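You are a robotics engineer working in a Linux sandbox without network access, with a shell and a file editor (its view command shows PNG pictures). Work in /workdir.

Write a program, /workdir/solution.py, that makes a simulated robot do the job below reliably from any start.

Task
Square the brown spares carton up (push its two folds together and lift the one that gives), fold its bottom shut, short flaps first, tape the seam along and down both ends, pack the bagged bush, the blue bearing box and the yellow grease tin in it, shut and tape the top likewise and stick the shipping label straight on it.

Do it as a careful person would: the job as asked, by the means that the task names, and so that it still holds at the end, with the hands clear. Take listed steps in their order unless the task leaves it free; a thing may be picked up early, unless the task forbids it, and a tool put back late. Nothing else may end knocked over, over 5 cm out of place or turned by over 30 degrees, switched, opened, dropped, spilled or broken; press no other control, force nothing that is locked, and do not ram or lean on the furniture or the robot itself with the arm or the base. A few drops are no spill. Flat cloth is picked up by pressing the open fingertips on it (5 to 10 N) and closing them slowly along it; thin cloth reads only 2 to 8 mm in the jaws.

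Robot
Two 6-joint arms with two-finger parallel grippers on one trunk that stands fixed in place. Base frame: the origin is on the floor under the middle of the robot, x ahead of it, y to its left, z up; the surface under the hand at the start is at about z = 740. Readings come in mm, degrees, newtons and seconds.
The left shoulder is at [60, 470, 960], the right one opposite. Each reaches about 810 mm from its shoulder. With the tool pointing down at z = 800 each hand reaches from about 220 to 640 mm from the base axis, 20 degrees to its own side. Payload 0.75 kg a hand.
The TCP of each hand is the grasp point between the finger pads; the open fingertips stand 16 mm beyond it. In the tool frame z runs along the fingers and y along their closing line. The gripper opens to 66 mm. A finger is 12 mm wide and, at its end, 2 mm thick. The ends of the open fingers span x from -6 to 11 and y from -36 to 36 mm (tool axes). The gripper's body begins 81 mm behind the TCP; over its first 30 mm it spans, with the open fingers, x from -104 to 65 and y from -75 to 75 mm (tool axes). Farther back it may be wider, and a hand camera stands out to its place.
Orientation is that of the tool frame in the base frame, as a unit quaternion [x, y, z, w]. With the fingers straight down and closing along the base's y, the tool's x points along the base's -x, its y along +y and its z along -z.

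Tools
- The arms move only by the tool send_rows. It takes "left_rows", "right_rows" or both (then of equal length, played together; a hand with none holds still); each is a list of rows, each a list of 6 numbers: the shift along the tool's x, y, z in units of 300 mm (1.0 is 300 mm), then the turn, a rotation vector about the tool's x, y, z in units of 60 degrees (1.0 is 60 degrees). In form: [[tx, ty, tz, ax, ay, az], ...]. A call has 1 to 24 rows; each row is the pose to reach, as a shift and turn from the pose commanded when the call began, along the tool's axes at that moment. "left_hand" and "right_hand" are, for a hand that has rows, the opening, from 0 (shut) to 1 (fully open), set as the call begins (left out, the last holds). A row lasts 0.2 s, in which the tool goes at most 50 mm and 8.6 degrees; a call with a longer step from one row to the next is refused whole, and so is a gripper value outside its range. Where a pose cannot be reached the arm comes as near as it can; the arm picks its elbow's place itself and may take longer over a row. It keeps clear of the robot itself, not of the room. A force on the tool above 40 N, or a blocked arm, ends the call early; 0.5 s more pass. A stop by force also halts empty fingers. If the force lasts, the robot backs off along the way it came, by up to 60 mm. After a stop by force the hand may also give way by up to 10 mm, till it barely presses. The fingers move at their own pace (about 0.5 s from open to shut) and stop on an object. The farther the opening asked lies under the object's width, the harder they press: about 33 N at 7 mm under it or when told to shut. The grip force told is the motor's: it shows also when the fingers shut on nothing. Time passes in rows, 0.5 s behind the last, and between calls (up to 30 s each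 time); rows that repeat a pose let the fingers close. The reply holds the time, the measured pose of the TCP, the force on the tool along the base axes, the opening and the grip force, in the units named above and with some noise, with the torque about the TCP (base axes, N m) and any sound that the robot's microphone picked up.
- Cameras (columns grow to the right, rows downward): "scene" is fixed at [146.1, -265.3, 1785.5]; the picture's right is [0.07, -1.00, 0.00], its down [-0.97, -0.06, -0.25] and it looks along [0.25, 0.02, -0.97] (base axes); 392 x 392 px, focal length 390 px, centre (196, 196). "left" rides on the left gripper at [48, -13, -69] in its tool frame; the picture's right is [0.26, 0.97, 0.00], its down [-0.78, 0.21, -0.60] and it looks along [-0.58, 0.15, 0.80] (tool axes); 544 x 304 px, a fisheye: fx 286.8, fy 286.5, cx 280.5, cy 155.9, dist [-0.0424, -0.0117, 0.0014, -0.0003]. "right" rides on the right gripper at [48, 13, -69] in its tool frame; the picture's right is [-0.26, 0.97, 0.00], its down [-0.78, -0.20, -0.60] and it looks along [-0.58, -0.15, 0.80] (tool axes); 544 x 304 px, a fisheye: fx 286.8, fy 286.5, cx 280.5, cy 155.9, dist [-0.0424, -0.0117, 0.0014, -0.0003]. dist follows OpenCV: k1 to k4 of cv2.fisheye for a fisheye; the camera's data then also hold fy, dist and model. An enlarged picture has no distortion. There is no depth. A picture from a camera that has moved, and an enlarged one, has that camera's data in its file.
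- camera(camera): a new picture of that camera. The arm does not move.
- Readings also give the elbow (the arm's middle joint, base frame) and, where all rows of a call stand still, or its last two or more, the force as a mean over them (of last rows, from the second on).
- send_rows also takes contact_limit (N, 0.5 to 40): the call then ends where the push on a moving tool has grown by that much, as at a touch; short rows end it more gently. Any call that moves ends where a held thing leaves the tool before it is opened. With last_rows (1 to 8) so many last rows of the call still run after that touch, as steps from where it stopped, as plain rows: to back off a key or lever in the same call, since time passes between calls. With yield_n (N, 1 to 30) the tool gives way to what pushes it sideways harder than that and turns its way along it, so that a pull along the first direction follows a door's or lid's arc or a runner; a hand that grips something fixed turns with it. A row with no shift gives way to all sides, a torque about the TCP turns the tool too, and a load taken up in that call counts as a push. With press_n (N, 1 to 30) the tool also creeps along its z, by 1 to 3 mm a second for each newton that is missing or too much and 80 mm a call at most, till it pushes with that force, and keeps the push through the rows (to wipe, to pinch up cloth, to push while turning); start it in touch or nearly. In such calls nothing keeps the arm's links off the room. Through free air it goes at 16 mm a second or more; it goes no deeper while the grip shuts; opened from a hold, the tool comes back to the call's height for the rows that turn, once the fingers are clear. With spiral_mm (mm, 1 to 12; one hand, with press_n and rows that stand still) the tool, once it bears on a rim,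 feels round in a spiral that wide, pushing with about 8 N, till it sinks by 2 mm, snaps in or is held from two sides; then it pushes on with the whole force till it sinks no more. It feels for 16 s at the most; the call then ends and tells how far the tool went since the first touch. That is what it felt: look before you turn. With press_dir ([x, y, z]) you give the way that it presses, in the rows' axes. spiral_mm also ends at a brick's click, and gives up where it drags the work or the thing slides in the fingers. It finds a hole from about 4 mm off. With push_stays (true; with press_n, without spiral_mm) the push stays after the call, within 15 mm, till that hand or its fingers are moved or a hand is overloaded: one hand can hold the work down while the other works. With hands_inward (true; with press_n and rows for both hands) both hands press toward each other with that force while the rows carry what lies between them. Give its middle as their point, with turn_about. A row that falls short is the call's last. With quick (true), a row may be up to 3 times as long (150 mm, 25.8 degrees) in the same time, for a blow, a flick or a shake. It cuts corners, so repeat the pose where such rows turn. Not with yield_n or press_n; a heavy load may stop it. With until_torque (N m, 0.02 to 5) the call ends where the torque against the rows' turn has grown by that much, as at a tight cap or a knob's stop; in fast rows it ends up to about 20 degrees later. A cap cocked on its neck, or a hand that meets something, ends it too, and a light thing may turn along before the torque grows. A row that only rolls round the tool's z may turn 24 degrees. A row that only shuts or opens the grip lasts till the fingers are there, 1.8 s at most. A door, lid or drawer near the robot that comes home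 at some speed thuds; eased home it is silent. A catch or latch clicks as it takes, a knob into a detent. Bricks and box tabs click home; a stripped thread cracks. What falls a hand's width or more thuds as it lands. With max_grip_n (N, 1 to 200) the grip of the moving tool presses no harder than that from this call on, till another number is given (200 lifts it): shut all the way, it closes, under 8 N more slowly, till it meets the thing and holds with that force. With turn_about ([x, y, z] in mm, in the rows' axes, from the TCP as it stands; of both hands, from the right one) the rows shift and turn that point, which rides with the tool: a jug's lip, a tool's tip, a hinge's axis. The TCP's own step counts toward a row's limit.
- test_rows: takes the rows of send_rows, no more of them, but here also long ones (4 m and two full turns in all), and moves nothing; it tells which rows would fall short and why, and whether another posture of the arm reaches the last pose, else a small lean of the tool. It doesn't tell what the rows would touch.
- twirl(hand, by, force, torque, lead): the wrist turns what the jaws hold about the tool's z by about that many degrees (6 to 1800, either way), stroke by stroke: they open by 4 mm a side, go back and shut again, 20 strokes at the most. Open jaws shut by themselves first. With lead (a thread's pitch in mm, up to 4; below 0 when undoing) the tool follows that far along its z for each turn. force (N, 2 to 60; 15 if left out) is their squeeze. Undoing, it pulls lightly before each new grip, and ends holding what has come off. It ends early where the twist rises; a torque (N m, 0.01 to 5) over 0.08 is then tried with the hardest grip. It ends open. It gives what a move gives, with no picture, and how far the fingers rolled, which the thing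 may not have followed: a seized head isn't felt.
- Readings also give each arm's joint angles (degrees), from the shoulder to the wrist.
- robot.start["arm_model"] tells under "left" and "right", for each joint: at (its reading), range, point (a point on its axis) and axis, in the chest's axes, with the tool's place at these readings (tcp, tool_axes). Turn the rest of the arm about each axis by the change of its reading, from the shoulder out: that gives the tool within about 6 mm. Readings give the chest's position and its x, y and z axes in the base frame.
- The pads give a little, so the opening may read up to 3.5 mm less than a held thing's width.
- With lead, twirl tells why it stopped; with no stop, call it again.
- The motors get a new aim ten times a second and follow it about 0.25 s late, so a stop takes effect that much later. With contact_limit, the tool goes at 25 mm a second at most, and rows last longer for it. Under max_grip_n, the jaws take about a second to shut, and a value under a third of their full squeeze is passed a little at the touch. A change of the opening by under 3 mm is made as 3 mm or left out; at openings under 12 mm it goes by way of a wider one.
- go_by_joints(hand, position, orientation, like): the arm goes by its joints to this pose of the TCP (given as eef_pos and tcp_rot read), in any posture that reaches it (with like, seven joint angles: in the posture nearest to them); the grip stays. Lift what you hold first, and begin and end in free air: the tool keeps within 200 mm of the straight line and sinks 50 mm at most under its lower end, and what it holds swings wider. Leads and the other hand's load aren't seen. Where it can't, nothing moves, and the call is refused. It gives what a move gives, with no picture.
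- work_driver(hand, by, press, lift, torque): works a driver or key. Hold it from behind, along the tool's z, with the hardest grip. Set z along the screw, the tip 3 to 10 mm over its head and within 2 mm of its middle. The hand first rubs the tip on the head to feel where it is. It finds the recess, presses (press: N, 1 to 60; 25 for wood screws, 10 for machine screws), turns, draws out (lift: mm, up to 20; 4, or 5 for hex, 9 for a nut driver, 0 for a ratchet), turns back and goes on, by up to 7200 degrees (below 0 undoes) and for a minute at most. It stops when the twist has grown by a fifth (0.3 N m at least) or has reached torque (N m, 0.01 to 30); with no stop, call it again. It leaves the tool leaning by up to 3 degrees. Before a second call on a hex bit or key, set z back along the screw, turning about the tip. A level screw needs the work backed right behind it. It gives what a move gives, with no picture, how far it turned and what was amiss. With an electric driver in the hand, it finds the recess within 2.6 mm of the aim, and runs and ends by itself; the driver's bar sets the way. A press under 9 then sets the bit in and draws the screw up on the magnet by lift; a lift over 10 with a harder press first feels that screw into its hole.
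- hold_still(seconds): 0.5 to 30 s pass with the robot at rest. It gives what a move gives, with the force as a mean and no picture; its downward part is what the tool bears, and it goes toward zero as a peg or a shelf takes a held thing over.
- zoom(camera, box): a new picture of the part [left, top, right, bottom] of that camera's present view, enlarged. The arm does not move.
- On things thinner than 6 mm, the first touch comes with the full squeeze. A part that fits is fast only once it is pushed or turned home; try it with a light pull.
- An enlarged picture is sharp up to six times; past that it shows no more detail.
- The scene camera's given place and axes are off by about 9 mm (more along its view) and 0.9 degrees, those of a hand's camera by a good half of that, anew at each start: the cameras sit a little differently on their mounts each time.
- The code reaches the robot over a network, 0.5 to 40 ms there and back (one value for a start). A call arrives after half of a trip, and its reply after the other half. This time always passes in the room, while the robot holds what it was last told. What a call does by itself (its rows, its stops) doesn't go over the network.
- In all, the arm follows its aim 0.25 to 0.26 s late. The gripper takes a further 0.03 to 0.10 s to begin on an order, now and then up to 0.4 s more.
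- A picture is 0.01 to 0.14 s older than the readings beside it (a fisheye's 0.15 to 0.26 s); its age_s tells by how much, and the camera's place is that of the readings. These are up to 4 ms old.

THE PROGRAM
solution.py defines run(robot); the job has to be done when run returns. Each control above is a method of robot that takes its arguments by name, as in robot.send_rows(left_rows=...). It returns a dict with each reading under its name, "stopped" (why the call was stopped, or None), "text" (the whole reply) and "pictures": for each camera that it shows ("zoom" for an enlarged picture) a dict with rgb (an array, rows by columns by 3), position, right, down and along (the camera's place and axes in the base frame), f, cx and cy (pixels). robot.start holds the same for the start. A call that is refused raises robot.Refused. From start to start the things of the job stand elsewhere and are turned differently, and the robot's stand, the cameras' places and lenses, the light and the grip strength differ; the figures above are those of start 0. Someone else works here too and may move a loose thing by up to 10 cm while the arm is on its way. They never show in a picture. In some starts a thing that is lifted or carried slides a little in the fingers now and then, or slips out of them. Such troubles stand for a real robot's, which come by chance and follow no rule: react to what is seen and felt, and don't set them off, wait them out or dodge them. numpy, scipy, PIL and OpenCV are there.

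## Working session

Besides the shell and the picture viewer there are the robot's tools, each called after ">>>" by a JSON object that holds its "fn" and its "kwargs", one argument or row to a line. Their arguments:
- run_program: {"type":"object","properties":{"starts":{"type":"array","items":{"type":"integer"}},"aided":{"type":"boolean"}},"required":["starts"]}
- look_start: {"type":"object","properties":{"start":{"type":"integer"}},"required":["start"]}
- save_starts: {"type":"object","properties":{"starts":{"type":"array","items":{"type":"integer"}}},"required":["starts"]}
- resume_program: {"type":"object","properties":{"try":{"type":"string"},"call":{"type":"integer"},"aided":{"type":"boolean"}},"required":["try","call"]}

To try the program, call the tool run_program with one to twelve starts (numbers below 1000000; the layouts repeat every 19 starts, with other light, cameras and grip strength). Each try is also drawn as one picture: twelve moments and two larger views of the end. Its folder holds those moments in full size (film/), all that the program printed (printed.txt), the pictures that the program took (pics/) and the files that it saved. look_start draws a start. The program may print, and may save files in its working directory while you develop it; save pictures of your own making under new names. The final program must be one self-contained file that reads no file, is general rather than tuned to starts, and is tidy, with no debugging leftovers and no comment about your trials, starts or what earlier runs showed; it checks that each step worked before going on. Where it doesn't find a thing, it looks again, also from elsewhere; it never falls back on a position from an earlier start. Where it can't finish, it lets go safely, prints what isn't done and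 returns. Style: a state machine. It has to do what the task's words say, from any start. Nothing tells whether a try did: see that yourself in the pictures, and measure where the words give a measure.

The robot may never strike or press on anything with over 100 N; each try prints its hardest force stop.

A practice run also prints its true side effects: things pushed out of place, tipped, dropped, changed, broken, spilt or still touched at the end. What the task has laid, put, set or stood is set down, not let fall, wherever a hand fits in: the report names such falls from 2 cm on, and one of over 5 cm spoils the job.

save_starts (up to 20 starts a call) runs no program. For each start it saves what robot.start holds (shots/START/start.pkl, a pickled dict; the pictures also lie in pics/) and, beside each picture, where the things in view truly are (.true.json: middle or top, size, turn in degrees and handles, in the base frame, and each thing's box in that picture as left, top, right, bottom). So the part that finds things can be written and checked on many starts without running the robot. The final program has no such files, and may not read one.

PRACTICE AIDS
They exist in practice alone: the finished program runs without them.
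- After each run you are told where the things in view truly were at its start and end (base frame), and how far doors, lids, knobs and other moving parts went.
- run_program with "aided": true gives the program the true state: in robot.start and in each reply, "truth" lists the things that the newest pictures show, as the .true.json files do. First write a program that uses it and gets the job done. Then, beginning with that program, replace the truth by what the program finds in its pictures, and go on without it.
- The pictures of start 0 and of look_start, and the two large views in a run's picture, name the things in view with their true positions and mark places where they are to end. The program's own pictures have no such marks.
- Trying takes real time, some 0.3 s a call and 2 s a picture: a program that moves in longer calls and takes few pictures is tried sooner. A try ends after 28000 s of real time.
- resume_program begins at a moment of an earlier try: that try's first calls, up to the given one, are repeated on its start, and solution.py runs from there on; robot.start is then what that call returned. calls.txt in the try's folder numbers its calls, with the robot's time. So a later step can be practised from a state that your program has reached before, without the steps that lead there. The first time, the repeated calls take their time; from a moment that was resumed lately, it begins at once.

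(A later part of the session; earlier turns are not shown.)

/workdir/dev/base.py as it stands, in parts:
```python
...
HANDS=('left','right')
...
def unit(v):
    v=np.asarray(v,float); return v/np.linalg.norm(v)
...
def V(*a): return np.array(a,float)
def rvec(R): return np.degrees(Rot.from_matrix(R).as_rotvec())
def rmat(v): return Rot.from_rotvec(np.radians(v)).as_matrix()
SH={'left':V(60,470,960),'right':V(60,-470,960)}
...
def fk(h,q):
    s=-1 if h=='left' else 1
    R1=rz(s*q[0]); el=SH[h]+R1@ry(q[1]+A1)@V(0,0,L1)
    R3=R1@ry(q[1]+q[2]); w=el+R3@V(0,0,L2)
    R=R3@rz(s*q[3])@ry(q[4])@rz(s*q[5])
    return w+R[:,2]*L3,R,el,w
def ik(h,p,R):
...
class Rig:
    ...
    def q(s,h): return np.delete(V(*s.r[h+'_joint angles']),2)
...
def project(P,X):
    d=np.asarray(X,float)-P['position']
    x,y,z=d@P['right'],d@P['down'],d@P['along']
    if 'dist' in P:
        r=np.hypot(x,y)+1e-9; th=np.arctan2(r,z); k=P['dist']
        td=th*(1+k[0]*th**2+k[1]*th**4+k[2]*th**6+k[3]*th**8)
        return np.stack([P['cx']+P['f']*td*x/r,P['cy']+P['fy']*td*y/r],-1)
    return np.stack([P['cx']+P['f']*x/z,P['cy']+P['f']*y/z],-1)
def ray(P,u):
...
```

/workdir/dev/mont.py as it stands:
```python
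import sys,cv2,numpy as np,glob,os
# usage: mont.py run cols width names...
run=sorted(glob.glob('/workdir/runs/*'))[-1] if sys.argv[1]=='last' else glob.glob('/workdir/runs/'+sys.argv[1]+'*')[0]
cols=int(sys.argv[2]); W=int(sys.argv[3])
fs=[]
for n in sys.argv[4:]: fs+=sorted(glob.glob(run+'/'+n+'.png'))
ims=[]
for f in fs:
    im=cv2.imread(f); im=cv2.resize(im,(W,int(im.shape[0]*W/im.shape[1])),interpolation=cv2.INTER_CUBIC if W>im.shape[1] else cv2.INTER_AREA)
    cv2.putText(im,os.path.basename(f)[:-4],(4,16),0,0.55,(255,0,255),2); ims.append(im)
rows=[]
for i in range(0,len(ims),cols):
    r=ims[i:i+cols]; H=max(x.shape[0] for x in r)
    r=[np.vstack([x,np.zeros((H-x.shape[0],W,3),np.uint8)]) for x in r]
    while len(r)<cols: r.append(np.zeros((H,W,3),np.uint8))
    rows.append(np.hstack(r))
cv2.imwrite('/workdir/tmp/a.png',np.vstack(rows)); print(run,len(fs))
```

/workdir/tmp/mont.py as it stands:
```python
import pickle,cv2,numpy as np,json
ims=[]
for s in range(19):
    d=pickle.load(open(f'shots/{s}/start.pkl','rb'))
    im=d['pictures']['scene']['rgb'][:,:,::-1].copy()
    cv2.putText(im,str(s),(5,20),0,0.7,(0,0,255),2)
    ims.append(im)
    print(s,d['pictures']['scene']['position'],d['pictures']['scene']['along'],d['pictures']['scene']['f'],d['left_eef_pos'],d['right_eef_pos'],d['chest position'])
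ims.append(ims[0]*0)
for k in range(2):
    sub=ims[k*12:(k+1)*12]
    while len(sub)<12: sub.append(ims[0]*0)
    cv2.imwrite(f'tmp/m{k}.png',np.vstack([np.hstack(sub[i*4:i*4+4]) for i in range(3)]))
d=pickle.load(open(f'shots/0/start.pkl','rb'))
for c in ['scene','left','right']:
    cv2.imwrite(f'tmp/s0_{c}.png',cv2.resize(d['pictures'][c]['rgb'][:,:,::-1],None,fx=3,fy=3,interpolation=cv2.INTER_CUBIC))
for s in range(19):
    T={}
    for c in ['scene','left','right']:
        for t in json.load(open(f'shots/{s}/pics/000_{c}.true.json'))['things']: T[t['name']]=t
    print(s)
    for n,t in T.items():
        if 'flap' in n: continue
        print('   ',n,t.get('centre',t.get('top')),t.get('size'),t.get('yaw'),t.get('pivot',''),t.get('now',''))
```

```bash
cd /workdir; ls -d runs/*; R=$(ls -d runs/*start7 | tail -1); grep -c refused $R/log.txt; grep refused $R/log.txt | head -3; python3 dev/mont.py $(basename $R) 5 310 'pics/0[0-4]?_left' 'pics/*zoom'
```

```text
runs/002_start0
runs/003_start7
runs/004_start7
runs/005_start10
runs/005_start13
runs/005_start7
0
/workdir/runs/005_start7 15
```

View /workdir/tmp/a.png

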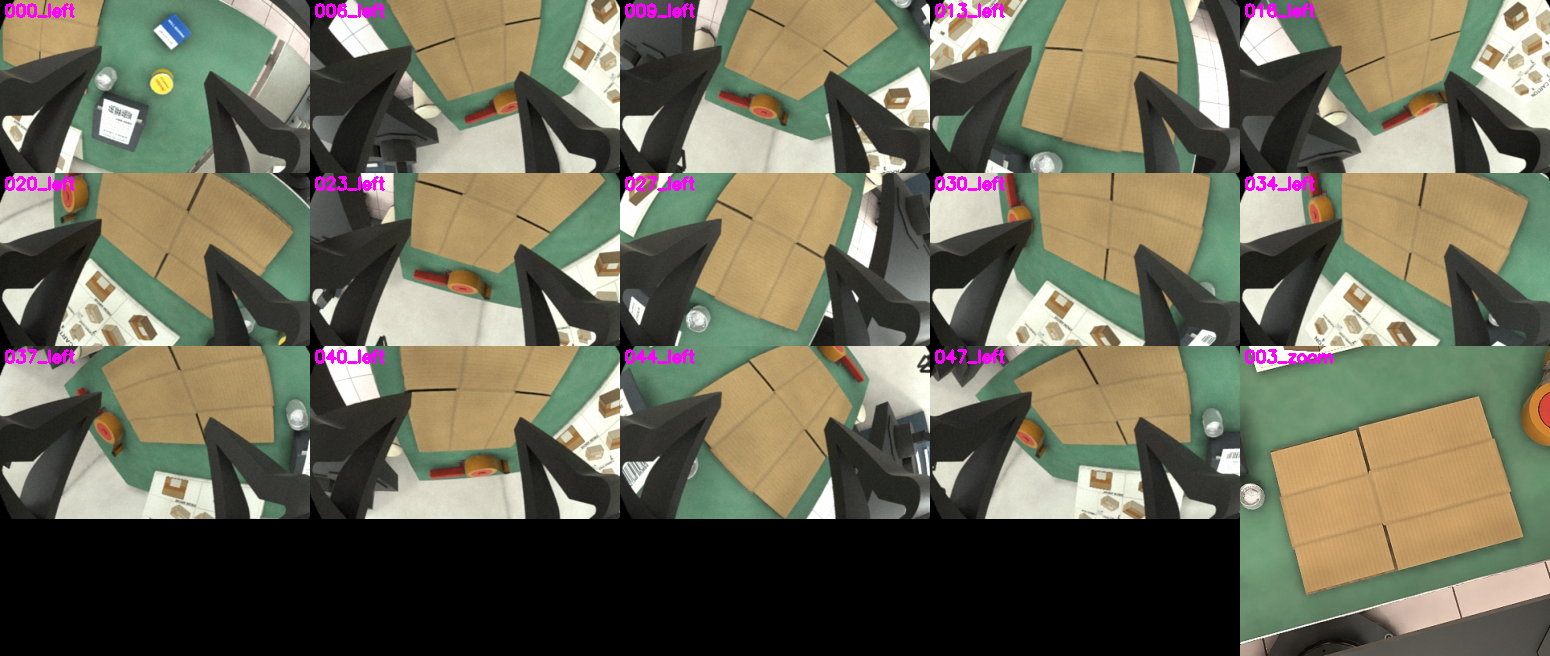

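```bash
cd /workdir; cat > dev/t2.py <<'E'
import sys; sys.path.insert(0,'/workdir/dev')
from base import *
import json,collections
D=collections.defaultdict(list)
for s in range(19):
    T={}
    for c in ['scene','left','right']:
        for t in json.load(open(f'shots/{s}/pics/000_{c}.true.json'))['things']: T[t['name']]=t
    w=T['brown spares carton left wall']; b=T['brown spares carton back wall']
    u=unit((V(*b['pivot'])-V(*w['centre']))*[1,1,0]); n=V(-u[1],u[0],0)
    o=(V(*w['centre'])+V(*b['centre']))/2; o[2]=740; o=o-u*(187.5)
    for k,t in T.items():
        if 'spares' in k:
            for f in ('centre','pivot','handles'):
                if f in t:
                    p=np.array(t[f]).ravel()-o; D[k[13:],f].append([p@u,p@n,p[2]])
    d=pickle.load(open(f'shots/{s}/start.pkl','rb'))
    out=[]
    for c in ('scene','left','right'):
        im=d['pictures'][c]['rgb'].reshape(-1,3).astype(float)+1
        a=np.log(im[:,0]/im[:,1]); bb=np.log(im[:,2]/im[:,1]); v=im[:,1]
        g=(a<-0.2)&(v>60)&(bb<0.1); br=(a>0.1)&(a<0.4)&(bb<-0.25)&(v>70); wh=(v>170)&(np.abs(a)<.15)&(bb>-.25)
        out.append(' '.join('%5.2f %5.2f %3d|'%(np.median(a[m]),np.median(bb[m]),np.median(v[m])) if m.sum()>50 else '       -       |' for m in (g,br,wh)))
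    if s<10: print(s,*out[:2])
for k,v in D.items(): print(k,np.mean(v,0))
E
python3 dev/t2.py
cat > dev/t3.py <<'E'
import sys; sys.path.insert(0,'/workdir/dev')
from base import *
data,T=pickle.load(open('runs/005_start7/data.pkl','rb'))
P=data[0][1]
xx,yy=np.meshgrid(np.arange(580,260,-0.3),np.arange(0,-460,-0.3),indexing='ij')
u=project(P,np.stack([xx,yy,xx*0+748],-1)).astype(np.float32)
cv2.imwrite('tmp/a.png',cv2.remap(P['rgb'][:,:,::-1],u[...,0],u[...,1],cv2.INTER_CUBIC))
E
python3 dev/t3.py
```

```text
0 -0.26 -0.25 132|  0.25 -0.40 149|  0.06 -0.09 223| -0.30 -0.22 118|  0.24 -0.38 117|  0.05 -0.06 208|
1 -0.29 -0.24 116|  0.24 -0.40 135|  0.05 -0.09 228| -0.31 -0.22 109|  0.24 -0.38 116|  0.04 -0.08 210|
2 -0.34 -0.18 118|  0.19 -0.33 133|  0.00 -0.03 218| -0.36 -0.19 134|  0.17 -0.33 146| -0.02 -0.03 211|
3 -0.34 -0.18 139|  0.19 -0.34 160|  0.02 -0.04 217| -0.36 -0.18 119|  0.18 -0.34 131| -0.00 -0.03 188|
4 -0.31 -0.25 119|  0.22 -0.41 127|  0.03 -0.10 216| -0.30 -0.25 158|  0.22 -0.40 170|  0.03 -0.08 236|
5 -0.28 -0.27 134|  0.25 -0.42 153|  0.05 -0.11 238| -0.26 -0.24 134|  0.27 -0.40 143|  0.07 -0.07 217|
6 -0.39 -0.18 119|  0.14 -0.33 140| -0.03 -0.04 224| -0.35 -0.17 135|  0.18 -0.33 150|  0.00 -0.03 208|
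7 -0.28 -0.26 152|  0.23 -0.41 171|  0.00 -0.07 255| -0.36 -0.22 147|  0.16 -0.38 162| -0.00 -0.06 221|
8 -0.30 -0.21 138|  0.22 -0.36 154|  0.01 -0.04 251| -0.28 -0.23 151|  0.24 -0.38 170|  0.04 -0.08 223|
9 -0.30 -0.21 136|  0.22 -0.35 150|  0.03 -0.05 231| -0.30 -0.21 147|  0.22 -0.36 160|  0.04 -0.06 210|
('carton', 'centre') [120.1   0.1   2. ]
('carton left wall', 'centre') [85.  0.  9.]
('carton left wall', 'pivot') [170.   0.  10.]
('carton back wall', 'centre') [290.  -0.  12.]
('carton back wall', 'pivot') [410.   0.  10.]
('carton left bottom flap', 'centre') [ 85. -90.   9.]
('carton left bottom flap', 'pivot') [ 84.9 -46.8   9. ]
('carton left bottom flap', 'handles') [ 112.1 -124.8   10. ]
('carton front bottom flap', 'centre') [120.  -93.8   2. ]
('carton front bottom flap', 'pivot') [120.  -50.8   2. ]
('carton front bottom flap', 'handles') [  81.  -128.6    2. ]
('carton left top flap', 'centre') [85.  89.9  9. ]
('carton left top flap', 'pivot') [85.  46.8  9. ]
('carton left top flap', 'handles') [ 85.  124.8   9. ]
('carton front top flap', 'centre') [120.  94.   2.]
('carton front top flap', 'pivot') [120.1  50.9   2. ]
('carton front top flap', 'handles') [120.1 128.9   2. ]
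('carton back bottom flap', 'centre') [290.  -93.9  12. ]
('carton back bottom flap', 'pivot') [290.  -50.8  12. ]
('carton back bottom flap', 'handles') [ 329.  -128.7   12. ]
('carton back top flap', 'centre') [290.   93.9  12. ]
('carton back top flap', 'pivot') [290.1  50.8  12. ]
('carton back top flap', 'handles') [290.  128.8  12. ]
```

View /workdir/tmp/a.png

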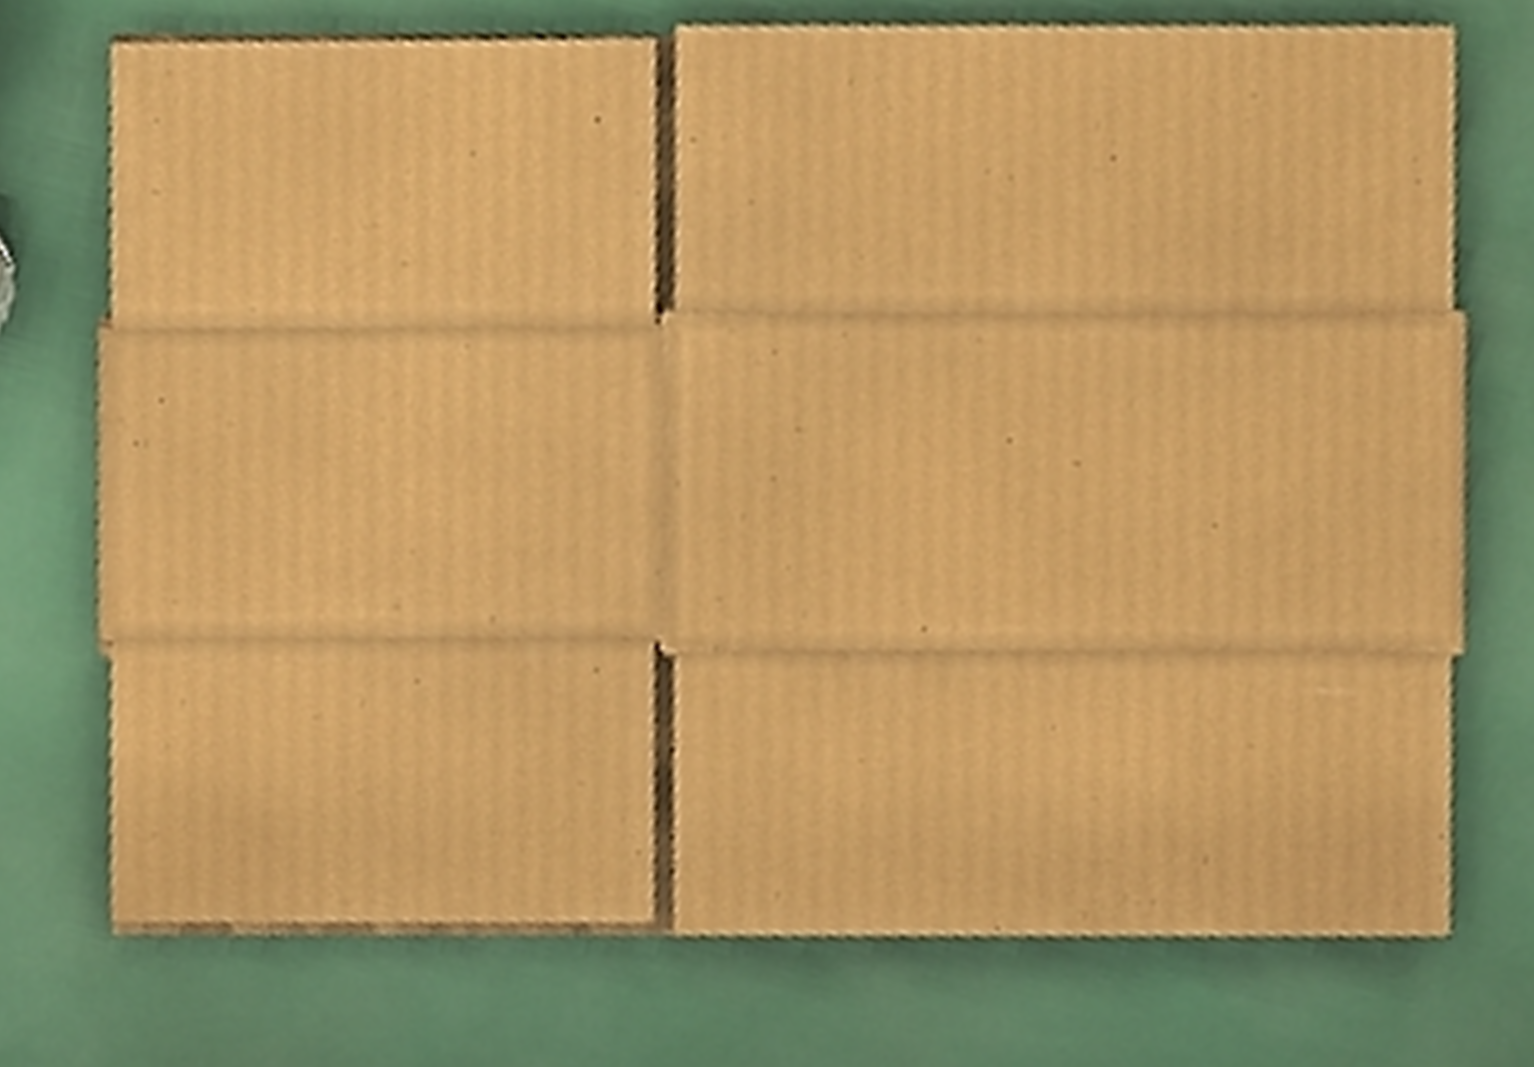

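```bash
cd /workdir; cat > dev/vis.py <<'E'
from scipy.optimize import least_squares
from scipy import ndimage as ndi
TH=3.7; FLAP=86.
def panels(phi=90.,top=(0,0,0,0),bottom=(0,0,0,0),faces=(0.,TH),flaps=True):
    """quads of the carton in its own frame; sides in the order left, back, right, front"""
    e=170*V(-np.cos(np.radians(phi)),np.sin(np.radians(phi)),0)
    A=V(120,0,0)-e/2; B=V(-120,0,0)-e/2; c=[A,A+e,B+e,B]; Z=V(0,0,1); out=[]
    for i in range(4):
        a,b=c[i],c[(i+1)%4]; u=unit(b-a); n=np.cross(u,Z); h=(46.8,50.8)[i%2]
        for f in faces:
            out.append([a+n*f-Z*h,b+n*f-Z*h,b+n*f+Z*h,a+n*f+Z*h])
            for s,ang in ((1,top[i]),(-1,bottom[i])):
                co,si=np.cos(np.radians(ang)),np.sin(np.radians(ang))
                d=s*Z*co-n*si; m=n*co+s*Z*si
                o=n*TH/2+s*Z*h+m*(f-TH/2); p,q=a+3*u+o,b-3*u+o
                out.append([p,q,q+d*FLAP,p+d*FLAP])
    return np.array(out)
def outside(rays,quads):
    """angle by which each ray misses the union of the quads (seen from the origin); below 0 inside"""
    n=np.cross(quads,np.roll(quads,-1,1)); n/=np.linalg.norm(n,axis=2,keepdims=True)+1e-12
    mid=quads.mean(1); n*=-np.sign(np.einsum('qed,qd->qe',n,mid))[...,None]
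    d=(rays@n.reshape(-1,3).T).reshape(len(rays),-1,4).max(2)
    mid=mid/np.linalg.norm(mid,axis=1,keepdims=True)
    r=np.arccos(np.einsum('qed,qd->qe',quads/np.linalg.norm(quads,axis=2,keepdims=True),mid).min(1).clip(-1,1))
    d=np.maximum(d,np.arccos((rays@mid.T).clip(-1,1))-r)
    return d.min(1)
def chroma(P):
    im=cv2.GaussianBlur(P['rgb'].astype(np.float32),(0,0),0.7)+2
    return np.log(im[...,0]/im[...,1]),np.log(im[...,2]/im[...,1]),im[...,1],im
def classes(P):
    a,b,v,im=chroma(P)
    green=(a<-0.17)&(b<-0.05)&(b>-0.5)&(v>35)
    brown=(a>0.08)&(a<0.45)&(b<-0.22)&(b>-0.68)&(v>50)
    k=np.ones((3,3),np.uint8)
    op=lambda m:cv2.morphologyEx(m.astype(np.uint8),cv2.MORPH_OPEN,k)>0
    return op(brown),op(green),im
def rim(P,inner,outer,score,most=500):
    """pixels where score changes sign between two regions"""
    k=np.ones((7,7),np.uint8)
    near=(cv2.dilate(inner.astype(np.uint8),k)>0)&(cv2.dilate(outer.astype(np.uint8),k)>0)
    pts=[]
    for ax in (0,1):
        nxt=np.roll(score,-1,ax); m=near&(score*nxt<0); m[-1,:]=m[:,-1]=False
        y,x=np.nonzero(m); t=score[m]/(score[m]-nxt[m])
        pts.append(np.c_[x+t*ax,y+t*(1-ax)]+0.5)
    pts=np.vstack(pts)
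    return pts[np.random.default_rng(0).permutation(len(pts))[:most]]
def outline(P,most=500):
    br,gr,im=classes(P)
    return rim(P,br,gr,im[...,0]-0.97*im[...,1],most)
def moved(P,x):
    R=rmat(x[3:6]); Q=dict(P); Q['position']=P['position']+x[:3]
    for k in ('right','down','along'): Q[k]=R@P[k]
    return Q
E
cat > dev/t4.py <<'E'
import sys; sys.path.insert(0,'/workdir/dev')
from base import *
exec(open('/workdir/dev/vis.py').read())
RES={}
for s in (7,13,10):
    data,T=pickle.load(open(f'runs/005_start{s}/data.pkl','rb'))
    l=T['brown spares carton left wall']['centre']
    Rc=np.column_stack([[0,1,0],[0,0,1],[1,0,0]]); O=V(l[0],l[1]-120,743.8+2.97)
    Q=panels(2.)@Rc.T+O
    out=[]; ims=[]
    for h,P,r in data:
        u=outline(P); d=ray(P,u)
        def res(x,k): return np.r_[outside(d@rmat(x[3:]).T,Q-P['position']-x[:3])*P['f'],x[:3]/30*k,x[3:]/4*k]
        x=np.zeros(6)
        for sc,k in ((15,10),(4,3),(1,1),(0.5,0.3)): x=least_squares(res,x,args=(k,),loss='cauchy',f_scale=sc,x_scale=[5,5,5,1,1,1]).x
        e=res(x,0)[:-6]; 
        so=least_squares(res,x,args=(0.05,),loss='cauchy',f_scale=0.5); J=so.jac; cov=np.linalg.inv(J.T@J)*0.3**2*5
        if r is None: print(s,'scene',x,np.median(abs(e))); continue
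        p=V(*r[h+'_eef_pos']); R=Rot.from_quat(r[h+'_tcp_rot']).as_matrix(); q=np.delete(V(*r[h+'_joint angles']),2)
        dp=P['position']+x[:3]+rmat(x[3:])@(p-P['position'])-p
        out.append((h,q,p,R,dp,x[3:],P,u,np.mean(abs(e)<1)))
        if s==7: print(h[0],q.round(),'dp',dp,'dr',x[3:],'tool',R.T@x[3:],'%.2f %.2f'%(np.median(abs(e)),np.mean(abs(e)<1)),'sd %.1f'%np.sqrt(np.trace(cov[:3,:3])))
    RES[s]=(out,Q)
pickle.dump(RES,open('tmp/cal.pkl','wb'))
E
time python3 dev/t4.py
```

```text
7 scene [ -0.  -18.3  10.2   1.2   0.9   0.2] 0.1669195349938314
l [ 60.  39.  58.  -1.  60. -63.] dp [6.3 0.5 8.7] dr [-5.5  6.2  4.5] tool [ 1.1 -5.7 -7.4] 0.09 0.94 sd 1.1
l [ 62.  40.  47.   4.  74. -18.] dp [4.5 1.  9.3] dr [-5.3  6.4  3.4] tool [ 5.8 -3.9 -5.7] 0.13 0.85 sd 1.1
l [54. 32. 87. 70. 19. 65.] dp [16.9 13.4  9.3] dr [-4.8  3.6  8.1] tool [ 5.5  1.1 -8.4] 0.15 0.98 sd 3.9
l [ 66.  26.  91. -23.  30. -39.] dp [10.7  7.7  4.9] dr [-4.7  6.2  6.7] tool [  1.4  -2.  -10. ] 0.08 0.96 sd 1.0
l [67. 47. 46.  1. 56. 67.] dp [   2.3   66.7 -163.1] dr [ -9.4 -25.9  -6.6] tool [ 11.7 -19.9  16.4] 1.79 0.45 sd 1.4
l [ 59.  50.  41.   8.  68. -32.] dp [ 7.5  0.6 11.3] dr [-5.5  6.1  4.1] tool [ 4.2 -5.  -6.5] 0.12 0.83 sd 0.9
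l [ 53.  50.  38.  18.  57. 149.] dp [ 8.4  3.9 16.2] dr [-6.3  6.1  3.7] tool [-3.2  4.9 -7.5] 0.13 0.99 sd 1.5
l [58. 39. 61. 23. 53. 26.] dp [16.2  5.3 12.2] dr [-5.9  6.5  4.8] tool [ 6.6  0.3 -7.5] 0.12 0.86 sd 1.4
l [63. 38. 64. 13. 46. 42.] dp [10.6  4.9 11.2] dr [-5.1  6.5  5.4] tool [ 4.9  1.2 -8.4] 0.15 0.95 sd 0.9
l [57. 46. 40. 18. 74. 10.] dp [ 5.2  0.2 15.3] dr [-5.5  6.1  3.6] tool [ 6.8 -1.3 -5.6] 0.16 0.84 sd 1.1
l [ 65.  44.  58.  -6.  54. -37.] dp [8.  3.6 7.2] dr [-5.   6.4  5.2] tool [ 3.2 -4.2 -8.1] 0.11 0.88 sd 0.9
l [ 47.  33.  87.  74.  25. 108.] dp [24.3 14.2 15.2] dr [-5.1  4.5  8.1] tool [ 2.2  4.7 -9.2] 0.15 0.95 sd 0.8
l [68. 34. 65.  1. 56. 20.] dp [5.1 2.5 7.6] dr [-4.6  6.7  4.8] tool [ 5.4  0.2 -7.7] 0.21 0.90 sd 1.0
l [ 61.  30.  84.  27.  17. 100.] dp [17.6 10.   9.9] dr [-5.2  5.8  7.1] tool [  2.9   1.2 -10. ] 0.14 1.00 sd 2.7
l [ 47.  42.  53.  28.  49. 159.] dp [11.8  3.6 20.7] dr [-6.5  5.1  4.6] tool [-3.3  4.4 -7.6] 0.12 0.98 sd 1.3
l [62. 30. 77. 19. 30. 85.] dp [13.7  7.2 10.7] dr [-5.3  6.2  6.1] tool [ 3.   2.1 -9.5] 0.11 0.99 sd 2.5
l [ 68.  53.  32.  -5.  59. 117.] dp [6.9 3.9 7.8] dr [-4.9  7.6  3.2] tool [-1.2  5.3 -7.9] 0.10 0.99 sd 1.4
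l [ 58.  39.  70.  14.  44. -43.] dp [13.6  3.7 12.5] dr [-5.4  5.7  6.4] tool [ 1.7 -4.7 -8.9] 0.10 0.94 sd 0.6
l [ 55.  49.  40.  17.  54. 139.] dp [ 7.5  5.1 14.8] dr [-6.2  6.   3.9] tool [-1.8  5.3 -7.7] 0.12 0.99 sd 1.2
l [64. 47. 37.  1. 80. -8.] dp [ 2.6 -0.3  8. ] dr [-4.9  6.4  3.2] tool [ 6.4 -2.7 -5.3] 0.14 0.85 sd 1.0
l [ 50.  47.  56.  38.  39. 137.] dp [16.1  6.9 19.1] dr [-6.2  5.1  5.9] tool [-0.5  5.3 -8.4] 0.13 0.99 sd 1.1
l [72. 46. 51. -8. 55. 57.] dp [5.1 6.3 4.2] dr [-4.4  7.   4.2] tool [ 4.   3.4 -7.6] 0.11 0.92 sd 0.8
r [  1.  -2. 135.  55.  54. -36.] dp [-2.  -2.4 -1.9] dr [-1.4  1.5 -1.5] tool [1.6 0.2 1.9] 0.09 0.93 sd 1.3
r [ 56.  32.  58. -19. 115. -25.] dp [1.8 3.1 0.1] dr [-0.1 -2.6 -1.5] tool [ 1.5 -0.2  2.5] 0.10 0.99 sd 2.6
r [ 36.  15.  83.   2.  74. 121.] dp [-1.8 -2.   0.5] dr [ 0.4 -0.2 -2.1] tool [-0.5  0.2  2.1] 0.09 0.96 sd 1.1
r [42. 17. 87.  0. 76. 65.] dp [-0.3 -0.9  1.3] dr [-0.3 -0.7 -2. ] tool [-0.  -0.8  2. ] 0.07 0.92 sd 1.1
r [ -3.  44.  64.  46. 107.  36.] dp [-3.9 -1.  -4.5] dr [-2.4  1.4 -1.1] tool [ 0.8 -1.   2.6] 0.11 0.98 sd 0.9
r [ 32.  29.  70.  -2.  98. -57.] dp [ 1.9  1.3 -0.6] dr [-0.9 -1.9 -1.8] tool [1.5 0.4 2.3] 0.07 0.99 sd 0.8
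r [ 37.  -7. 126.  -2.  50. -14.] dp [0.7 1.3 1.8] dr [-0.1 -1.1 -1.9] tool [ 1.2 -0.4  1.7] 0.09 0.94 sd 1.1
r [11. 29. 74. 30. 86. 92.] dp [-2.5 -2.2 -2.6] dr [-1.1  0.9 -2. ] tool [-0.1 -0.6  2.3] 0.10 0.99 sd 1.1
r [ 33.  18.  80.   3.  93. -15.] dp [ 1.5 -0.3 -0.6] dr [-1.1 -1.6 -2. ] tool [ 1.5 -0.5  2.3] 0.08 0.94 sd 1.3
r [ 16.  37.  47.  19. 100. 137.] dp [-4.7  0.1 -0.1] dr [-0.5 -0.2 -2.5] tool [-0.9  0.3  2.3] 0.13 0.95 sd 1.8
r [ 34.  -8. 116.  10.  50.  96.] dp [-4.1 -3.7 -0.5] dr [ 0.8 -0.2 -1.4] tool [-0.8  0.1  1.4] 0.10 0.95 sd 1.7
r [ 37.   4.  99.   3.  63. 108.] dp [-3.  -2.3  0.3] dr [ 0.6 -0.3 -1.7] tool [-0.7  0.1  1.7] 0.09 0.90 sd 1.5
r [25. 19. 81. 17. 79. 90.] dp [-1.7 -2.4 -0.5] dr [-0.4  0.2 -2.1] tool [-0.3 -0.4  2.1] 0.09 0.97 sd 1.2
r [-10.  -5. 137.  68.  53.  68.] dp [-6.   0.9 -2.5] dr [-0.1  1.7 -0.9] tool [ 0.1 -0.9  1.6] 0.10 0.98 sd 1.2
r [   5.   25.   76.   16.   96. -103.] dp [ 1.5  2.4 -2. ] dr [-1.7 -0.6 -2.1] tool [0.8 1.3 2.3] 0.08 1.00 sd 1.2
r [ 14.  31.  70.  26.  86. 111.] dp [-3.  -0.9 -2. ] dr [-1.   0.6 -2.1] tool [-0.4 -0.4  2.3] 0.06 0.97 sd 2.2
r [15. 30. 74. 28. 91. 48.] dp [-1.5 -2.6 -2. ] dr [-1.7  0.5 -1.8] tool [ 0.5 -0.9  2.3] 0.08 0.98 sd 0.7
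r [ 31.  38.  43.   6. 102. 131.] dp [-2.8  0.  -0.8] dr [-0.2 -0.5 -2.4] tool [-0.6  0.1  2.4] 0.07 0.99 sd 2.0
r [ 15.   6.  93.  10.  88. -72.] dp [ 3.1 -0.4 -1.3] dr [-1.1 -0.9 -2.1] tool [1.2 0.7 2.1] 0.08 0.99 sd 1.1
r [ 3. 41. 68. 40. 92. 92.] dp [-4.2 -0.7 -2.3] dr [-1.6  1.1 -1.6] tool [-0.3 -0.8  2.3] 0.11 0.99 sd 2.0
r [ 38.  50.  22.  -4. 113. 151.] dp [-5.1  5.1  0.1] dr [-0.2 -1.4 -2.2] tool [-1.1  0.3  2.3] 0.12 0.93 sd 1.6
r [  2.  32.  80.  30.  98. -52.] dp [-1.1  0.6 -2.3] dr [-2.8  0.1 -1.8] tool [1.9 0.5 2.7] 0.22 0.96 sd 1.1
13 scene [-16.5 -31.1 -17.2   0.7   0.4   0.4] 0.15443054134907017
10 scene [-2.4 -7.7 26.3  0.2 -0.6  0. ] 0.1650403327732599
real	0m29.834s
user	0m29.293s
sys	0m0.610s
```

```bash
cd /workdir; cat > dev/t5.py <<'E'
import sys; sys.path.insert(0,'/workdir/dev')
from base import *
RES=pickle.load(open('tmp/cal.pkl','rb'))
def grav(h,q):
    def U(q):
        p,R,el,w=fk(h,q); return 9.81e-3*(0.8*el[2]+0.8*(el[2]+w[2])/2+1.0*(w[2]+R[2,2]*90)-R[2,0]*10)
    return np.array([(U(q+np.eye(6)[i]*0.5)-U(q-np.eye(6)[i]*0.5))*57.3 for i in range(6)])
for s,(out,Q) in RES.items():
  for h in HANDS:
    D=[o for o in out if o[0]==h and o[8]>0.75]
    G=[grav(h,o[1]) for o in D]
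    for model in ('off','off+cam','off+cam+base','off+cam+grav','off+cam+grav+base','off+cam+gain','off+cam+grav+play'):
        def res(x,full=False):
            e=[]
            for (hh,q,p,R,dp,dr,P,u,_),g in zip(D,G):
                dq=x[:6].copy()
                if 'grav' in model: dq-=x[12:18]*g
                if 'play' in model: dq-=x[24:30]*np.tanh(g*10)
                if 'gain' in model: dq+=x[24:30]*(q-V(40,30,70,0,70,0))/100
                p0,R0,_,_=fk(h,q); p1,R1,_,_=fk(h,q+dq)
                if 'cam' in model: p1=p1+R1@x[6:9]; R1=R1@rmat(x[9:12])
                if 'base' in model: p1=SH[h]+rmat(x[21:24])@(p1-SH[h])+x[18:21]; R1=rmat(x[21:24])@R1
                e.append(np.r_[p1-p0-dp,(rvec(R1@R0.T)-dr)*4])
            e=np.array(e)
            if full: return e
            return np.r_[e.ravel(),x*0.1]
        x=least_squares(res,np.zeros(30),loss='soft_l1').x if 'least_squares' in dir() else None
        if x is None:
            from scipy.optimize import least_squares
            x=least_squares(res,np.zeros(30),loss='soft_l1').x
        e=res(x,True)
        print(s,h[0],len(D),'%-20s'%model,'pos %.1f rot %.2f'%(np.sqrt((e[:,:3]**2).sum(1).mean()),np.sqrt((e[:,3:]**2).sum(1).mean())/4),*[x[i:i+6] for i in range(0,30,6) if abs(x[i:i+6]).max()>0.01])
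E
time python3 dev/t5.py
```

```text
7 l 21 off                  pos 4.0 rot 0.61 [-2.5 -1.1  1.1  7.6 -1.4  1.1]
7 l 21 off+cam              pos 2.5 rot 0.55 [-2.5 -1.2  1.2  7.7 -1.6  0.6] [ 0.8  3.   0.   0.   0.1 -0.6]
7 l 21 off+cam+base         pos 2.4 rot 0.47 [-1.3 -0.6  0.3  7.6 -1.2  0.6] [ 0.5  2.8 -0.6  0.1  0.1 -0.6] [-2.4  1.2 -2.3 -0.2 -0.1  1.3]
7 l 21 off+cam+grav         pos 2.4 rot 0.55 [-2.5 -1.2 -0.8  7.7 -1.4  0.5] [ 0.8  2.9 -0.1  0.   0.1 -0.5] [-0.  -0.   0.5 -0.  -0.7 -0.5]
7 l 21 off+cam+grav+base    pos 2.4 rot 0.47 [-1.3 -1.4  0.3  7.6 -1.2  0.6] [ 0.7  2.8 -1.4  0.1  0.1 -0.6] [ 0.   0.   0.  -0.5 -0.   0.3] [-2.1  0.7 -3.3  0.3  0.2  1.3]
7 l 21 off+cam+gain         pos 2.4 rot 0.50 [-2.1 -0.5  0.8  7.8 -2.2  0.5] [ 1.6  2.3 -4.3  0.1  0.2 -0.5] [-1.7 -1.8 -1.7 -0.  -1.1 -0.1]
7 l 21 off+cam+grav+play    pos 2.4 rot 0.56 [-2.5 -0.6 -0.4  7.7 -1.5  0.5] [ 0.9  3.  -0.1  0.   0.1 -0.5] [ 0.  -0.   0.5  0.6 -1.  -0.6] [ 0.  -0.6 -0.4 -0.1  0.2 -0. ]
7 r 22 off                  pos 3.3 rot 0.51 [ 0.4 -0.5  0.8 -0.9 -0.9  2.5]
7 r 22 off+cam              pos 2.0 rot 0.26 [ 0.4 -0.5  0.8 -0.8 -1.   1.3] [-1.7 -2.2 -0.3  0.4  0.2  1.3]
7 r 22 off+cam+base         pos 1.6 rot 0.25 [ 0.2 -0.2  0.2 -0.9 -0.9  1.3] [-1.6 -2.2  0.5  0.4  0.2  1.3] [-3.  -0.4  1.4 -0.1  0.2  0.2]
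7 r 22 off+cam+grav         pos 1.7 rot 0.26 [ 0.4 -1.1  0.2 -0.7 -1.   1.3] [-1.6 -2.1  0.   0.4  0.2  1.3] [ 0.   0.1  0.2  0.5 -0.   1.4]
7 r 22 off+cam+grav+base    pos 1.5 rot 0.25 [ 0.2 -0.2 -0.5 -0.8 -1.1  1.2] [-1.6 -2.2  0.8  0.4  0.2  1.2] [0.  0.  0.3 0.8 0.1 2. ] [-1.8  0.3  2.   0.3 -0.3  0.2]
7 r 22 off+cam+gain         pos 1.6 rot 0.25 [ 0.5 -0.6  0.8 -0.8 -0.8  1.3] [-1.7 -2.2  0.7  0.4  0.3  1.3] [ 0.4  0.4 -0.3 -0.5 -0.5 -0. ]
7 r 22 off+cam+grav+play    pos 1.7 rot 0.26 [ 0.4 -0.6  0.1 -0.7 -1.   1.3] [-1.6 -2.1  0.   0.4  0.2  1.3] [-0.   0.1  0.2  0.5  0.1  3. ] [ 0.  -0.6  0.1  0.  -0.  -0.2]
13 l 21 off                  pos 6.2 rot 0.81 [-0.8  2.4 -2.9  0.5  3.1 -0.1]
13 l 21 off+cam              pos 2.5 rot 0.50 [-0.9  1.2 -1.7  0.7  2.8 -0.2] [-2.9  5.5  6.5 -0.3  0.8  0.1]
13 l 21 off+cam+base         pos 1.6 rot 0.28 [-0.   0.3 -0.1  0.5  2.3  0.2] [-2.4  5.3  7.  -0.1  0.7 -0.3] [ 9.8 -1.1 -0.1 -0.1 -0.1  0. ]
13 l 21 off+cam+grav         pos 2.3 rot 0.47 [-0.9  2.2  0.2  0.7  2.9 -0.1] [-2.5  5.7  5.9 -0.3  0.8  0.1] [-0.  -0.1 -0.5 -0.6  0.1 -1. ]
13 l 21 off+cam+grav+base    pos 1.6 rot 0.27 [-0.   0.4 -1.2  0.4  2.3  0.2] [-2.3  5.3  6.7 -0.2  0.7 -0.3] [-0.  -0.   0.2 -0.2 -0.2 -2.2] [ 9.3 -0.9  0.7  0.2  0.1  0.1]
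13 l 21 off+cam+gain         pos 2.1 rot 0.45 [-1.   1.  -1.8  0.8  3.4 -0.1] [-2.9  5.9  8.4 -0.3  0.7  0.1] [ 0.4  1.4  2.  -0.1  1.  -0.1]
13 l 21 off+cam+grav+play    pos 2.2 rot 0.48 [-0.9  1.1  0.1  0.7  2.9 -0.1] [-2.5  5.6  5.9 -0.3  0.8  0.1] [-0.  -0.1 -0.5 -0.8  0.3 -1.7] [-0.   1.1  0.1  0.1 -0.1  0.1]
13 r 20 off                  pos 2.9 rot 0.46 [-0.7 -0.  -0.3  0.8  1.1 -1.1]
13 r 20 off+cam              pos 2.2 rot 0.41 [-0.8  0.1 -0.2  0.8  1.  -0.6] [ 1.6  1.2 -0.9  0.1 -0.2 -0.6]
13 r 20 off+cam+base         pos 1.8 rot 0.32 [-0.1  0.1 -0.1  0.6  1.  -0.3] [ 1.5  1.7 -1.5  0.1 -0.2 -0.3] [ 2.6 -2.3 -0.8  0.3  0.1 -0.1]
13 r 20 off+cam+grav         pos 2.1 rot 0.40 [-0.8  0.3  0.5  0.8  0.9 -0.6] [ 1.7  1.2 -1.5  0.1 -0.2 -0.6] [ 0.  -0.  -0.2  0.1 -0.1  0.3]
13 r 20 off+cam+grav+base    pos 1.8 rot 0.31 [-0.1  0.8  0.4  0.7  0.9 -0.3] [ 1.4  1.9 -0.7  0.1 -0.2 -0.3] [-0.  -0.  -0.1  0.5  0.1  0.9] [ 2.7 -3.2  0.6  0.6 -0.3 -0.1]
13 r 20 off+cam+gain         pos 2.1 rot 0.41 [-0.8  0.1 -0.1  0.8  0.8 -0.6] [ 1.8  1.3 -1.9  0.1 -0.2 -0.6] [-0.2 -0.3 -0.  -0.1  0.3 -0. ]
13 r 20 off+cam+grav+play    pos 2.1 rot 0.40 [-0.8  0.2  0.3  0.8  0.9 -0.6] [ 1.8  1.2 -1.5  0.1 -0.2 -0.6] [-0.  -0.  -0.2  0.4  0.3  0.2] [-0.   0.2  0.3 -0.1 -0.1  0. ]
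10 l 21 off                  pos 5.8 rot 0.57 [ 0.   0.4 -0.3  1.1 -2.  -1.1]
10 l 21 off+cam              pos 3.1 rot 0.51 [-0.1  0.8 -0.7  1.1 -1.9 -0.6] [ 5.6 -1.1 -2.7  0.2 -0.1  0.6]
10 l 21 off+cam+base         pos 2.9 rot 0.44 [-0.3 -0.3 -0.4  1.6 -1.8 -0.9] [ 4.4 -0.   3.4 -0.   0.1  0.9] [-7.2  0.6 -0.3  0.5  0.2  0.3]
10 l 21 off+cam+grav         pos 3.1 rot 0.49 [-0.   2.5 -1.6  1.  -2.3 -0.5] [ 5.6 -1.2 -3.2  0.2 -0.1  0.6] [-0.  -0.1  0.1 -0.1  0.7 -2.2]
10 l 21 off+cam+grav+base    pos 2.8 rot 0.42 [-0.3  3.  -2.2  1.6 -2.1 -0.9] [4.2 0.  5.6 0.1 0.1 0.9] [-0.  -0.1  0.4  1.2  0.3 -1.2] [-7.4  2.5  2.4 -1.4 -0.8  0.3]
10 l 21 off+cam+gain         pos 2.9 rot 0.46 [ 0.4  1.7 -1.3  1.  -2.3 -0.5] [ 5.7 -1.4 -4.6  0.2 -0.   0.6] [-1.9 -2.7 -1.3 -0.3 -0.3 -0.1]
10 l 21 off+cam+grav+play    pos 3.1 rot 0.48 [-0.   1.3 -0.9  1.  -1.1 -0.5] [ 5.6 -1.2 -3.2  0.2 -0.1  0.6] [-0.  -0.1  0.2 -0.   0.7 -6.2] [ 0.   1.3 -0.9 -0.  -1.2  0.5]
10 r 20 off                  pos 3.0 rot 0.69 [ 0.7  0.8 -1.2 -2.   1.8 -4.2]
10 r 20 off+cam              pos 1.9 rot 0.26 [ 0.5  0.7 -1.  -1.9  1.3 -2.2] [ 0.6  2.2 -0.2 -0.   0.7 -2.2]
10 r 20 off+cam+base         pos 1.3 rot 0.22 [ 0.3  0.2 -0.1 -2.1  1.1 -2.2] [ 0.7  2.1 -0.2 -0.1  0.7 -2.2] [ 3.7  1.6  0.2  0.2 -0.1  0.3]
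10 r 20 off+cam+grav         pos 1.6 rot 0.27 [ 0.5  1.1 -1.5 -2.   1.2 -2.2] [ 0.6  2.2 -0.9 -0.   0.7 -2.2] [-0.  -0.   0.1 -0.6 -0.4  2.5]
10 r 20 off+cam+grav+base    pos 1.2 rot 0.22 [ 0.3  0.1 -0.9 -2.   0.9 -2.2] [ 0.6  1.9 -0.4 -0.1  0.7 -2.2] [-0.   0.   0.3  0.1 -0.2  0.5] [ 4.1  2.1  0.5  0.2 -0.2  0.3]
10 r 20 off+cam+gain         pos 1.4 rot 0.29 [ 0.3  0.7 -0.8 -2.   1.  -2.2] [ 0.7  2.3 -2.1 -0.   0.6 -2.2] [-0.9 -0.7 -0.   0.7  0.3 -0. ]
10 r 20 off+cam+grav+play    pos 1.6 rot 0.27 [ 0.5  0.6 -0.7 -2.   1.2 -2.2] [ 0.6  2.2 -0.9 -0.   0.7 -2.2] [-0.  -0.   0.1 -0.5 -0.6 -0.1] [ 0.   0.6 -0.7 -0.   0.1  0.3]
real	1m28.594s
user	1m28.628s
sys	0m0.120s
```

```bash
cd /workdir; cat > dev/t6.py <<'E'
import sys,re; sys.path.insert(0,'/workdir/dev')
from base import *
np.set_printoptions(precision=2)
def basis(h,q):
    def U(q):
        p,R,el,w=fk(h,q); return V(el[2]/300,(w[2]-el[2])/300,R[2,2],R[2,0])
    return np.array([(U(q+np.eye(6)[i]*0.5)-U(q-np.eye(6)[i]*0.5))*57.3 for i in range(6)])
for s in (7,13,10):
  data,T=pickle.load(open(f'runs/005_start{s}/data.pkl','rb'))
  L=[l for l in open(f'runs/005_start{s}/log.txt') if l.startswith('#')]
  for h in HANDS:
    E=[];B=[];Dq=[];last=None;F=[]
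    for i,(hh,P,r) in enumerate(data[1:]):
        if hh!=h: continue
        l=L[2*i+(h=='right')]; m=re.findall(r'\[([^\]]*)\]',l); err=V(*map(float,m[1].split())); er=V(*map(float,m[2].split()))
        p=V(*r[h+'_eef_pos']); R=Rot.from_quat(r[h+'_tcp_rot']).as_matrix(); q=np.delete(V(*r[h+'_joint angles']),2)
        qc=ik(h,p-err,rmat(-er)@R)[0]; q=ik(h,p,R)[0]
        if last is not None: E.append(q-qc); B.append(basis(h,q)); Dq.append(np.sign(qc-last)); F.append(r[h+'_force'])
        last=qc
    E=np.array(E);B=np.array(B);Dq=np.array(Dq)
    print(s,h,'mean',E.mean(0),'sd',E.std(0),'F sd',np.std(F,0))
    if s!=10:
      for j in range(6):
        A=np.c_[B[:,j],Dq[:,j],np.ones(len(E))]; x=np.linalg.solve(A.T@A+0.01*np.eye(6),A.T@E[:,j]); print('   ',j,x,'res %.2f'%(A@x-E[:,j]).std())
E
python3 dev/t6.py
```

```text
7 left mean [ 0.    1.5   0.48 -0.11  0.09  0.  ] sd [0.08 0.76 0.43 0.28 0.25 0.24] F sd [2.34 3.66 0.88]
    0 [-0.   -0.   -0.   -0.   -0.03  0.01] res 0.07
    1 [ 0.88 -1.17  0.41  0.05 -0.72  1.17] res 0.25
    2 [ 0.   -0.93 -1.24  0.14 -0.39 -1.12] res 0.24
    3 [ 0.    0.    0.11 -0.03 -0.21 -0.07] res 0.20
    4 [ 0.    0.    0.09 -0.01 -0.07  0.14] res 0.23
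    5 [ 0.    0.    0.    0.13 -0.17 -0.01] res 0.17
7 right mean [-0.02  0.88  0.39 -0.07 -0.04 -0.01] sd [0.1  0.63 0.35 0.25 0.28 0.22] F sd [2.87 1.64 0.94]
    0 [ 0.    0.   -0.    0.   -0.06 -0.01] res 0.08
    1 [-1.11 -0.61 -0.41  0.08 -0.72 -0.18] res 0.10
    2 [ 0.   -0.67 -0.16  0.05 -0.33 -0.26] res 0.12
    3 [ 0.    0.   -0.66  0.01 -0.08  0.08] res 0.08
    4 [ 0.    0.   -0.28  0.05 -0.22  0.04] res 0.16
    5 [ 0.    0.    0.    0.18 -0.16 -0.03] res 0.12
13 left mean [-0.02  1.45  0.38  0.02  0.16 -0.03] sd [0.14 0.85 0.51 0.36 0.3  0.29] F sd [2.24 4.11 0.69]
    0 [ 0.    0.    0.    0.   -0.09  0.01] res 0.10
    1 [-0.17 -1.17 -0.82  0.29 -0.82 -0.31] res 0.28
    2 [ 0.   -0.26 -0.37 -0.06 -0.46 -0.01] res 0.25
    3 [ 0.    0.   -0.81  0.04 -0.19  0.11] res 0.19
    4 [ 0.    0.   -0.21  0.19 -0.2   0.02] res 0.23
    5 [ 0.    0.   -0.   -0.19 -0.15  0.04] res 0.24
13 right mean [ 0.01  0.84  0.38 -0.08  0.02  0.08] sd [0.2  0.56 0.44 0.25 0.26 0.3 ] F sd [2.56 2.03 0.94]
    0 [ 0.    0.    0.    0.   -0.15 -0.01] res 0.14
    1 [-1.55 -0.42 -0.48  0.13 -0.74 -0.19] res 0.12
    2 [ 0.   -0.06 -0.43  0.02 -0.47  0.39] res 0.13
    3 [ 0.    0.   -0.55  0.04 -0.09 -0.08] res 0.14
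    4 [ 0.    0.   -0.02  0.01 -0.22 -0.01] res 0.13
    5 [ 0.    0.    0.    0.48 -0.2   0.05] res 0.23
10 left mean [-0.02  1.46  0.55 -0.11  0.1   0.16] sd [0.1  0.95 0.57 0.3  0.39 0.36] F sd [2.25 4.17 0.9 ]
10 right mean [ 0.03  0.81  0.44 -0.06 -0.    0.02] sd [0.08 0.58 0.45 0.24 0.29 0.28] F sd [2.67 1.41 0.87]
```

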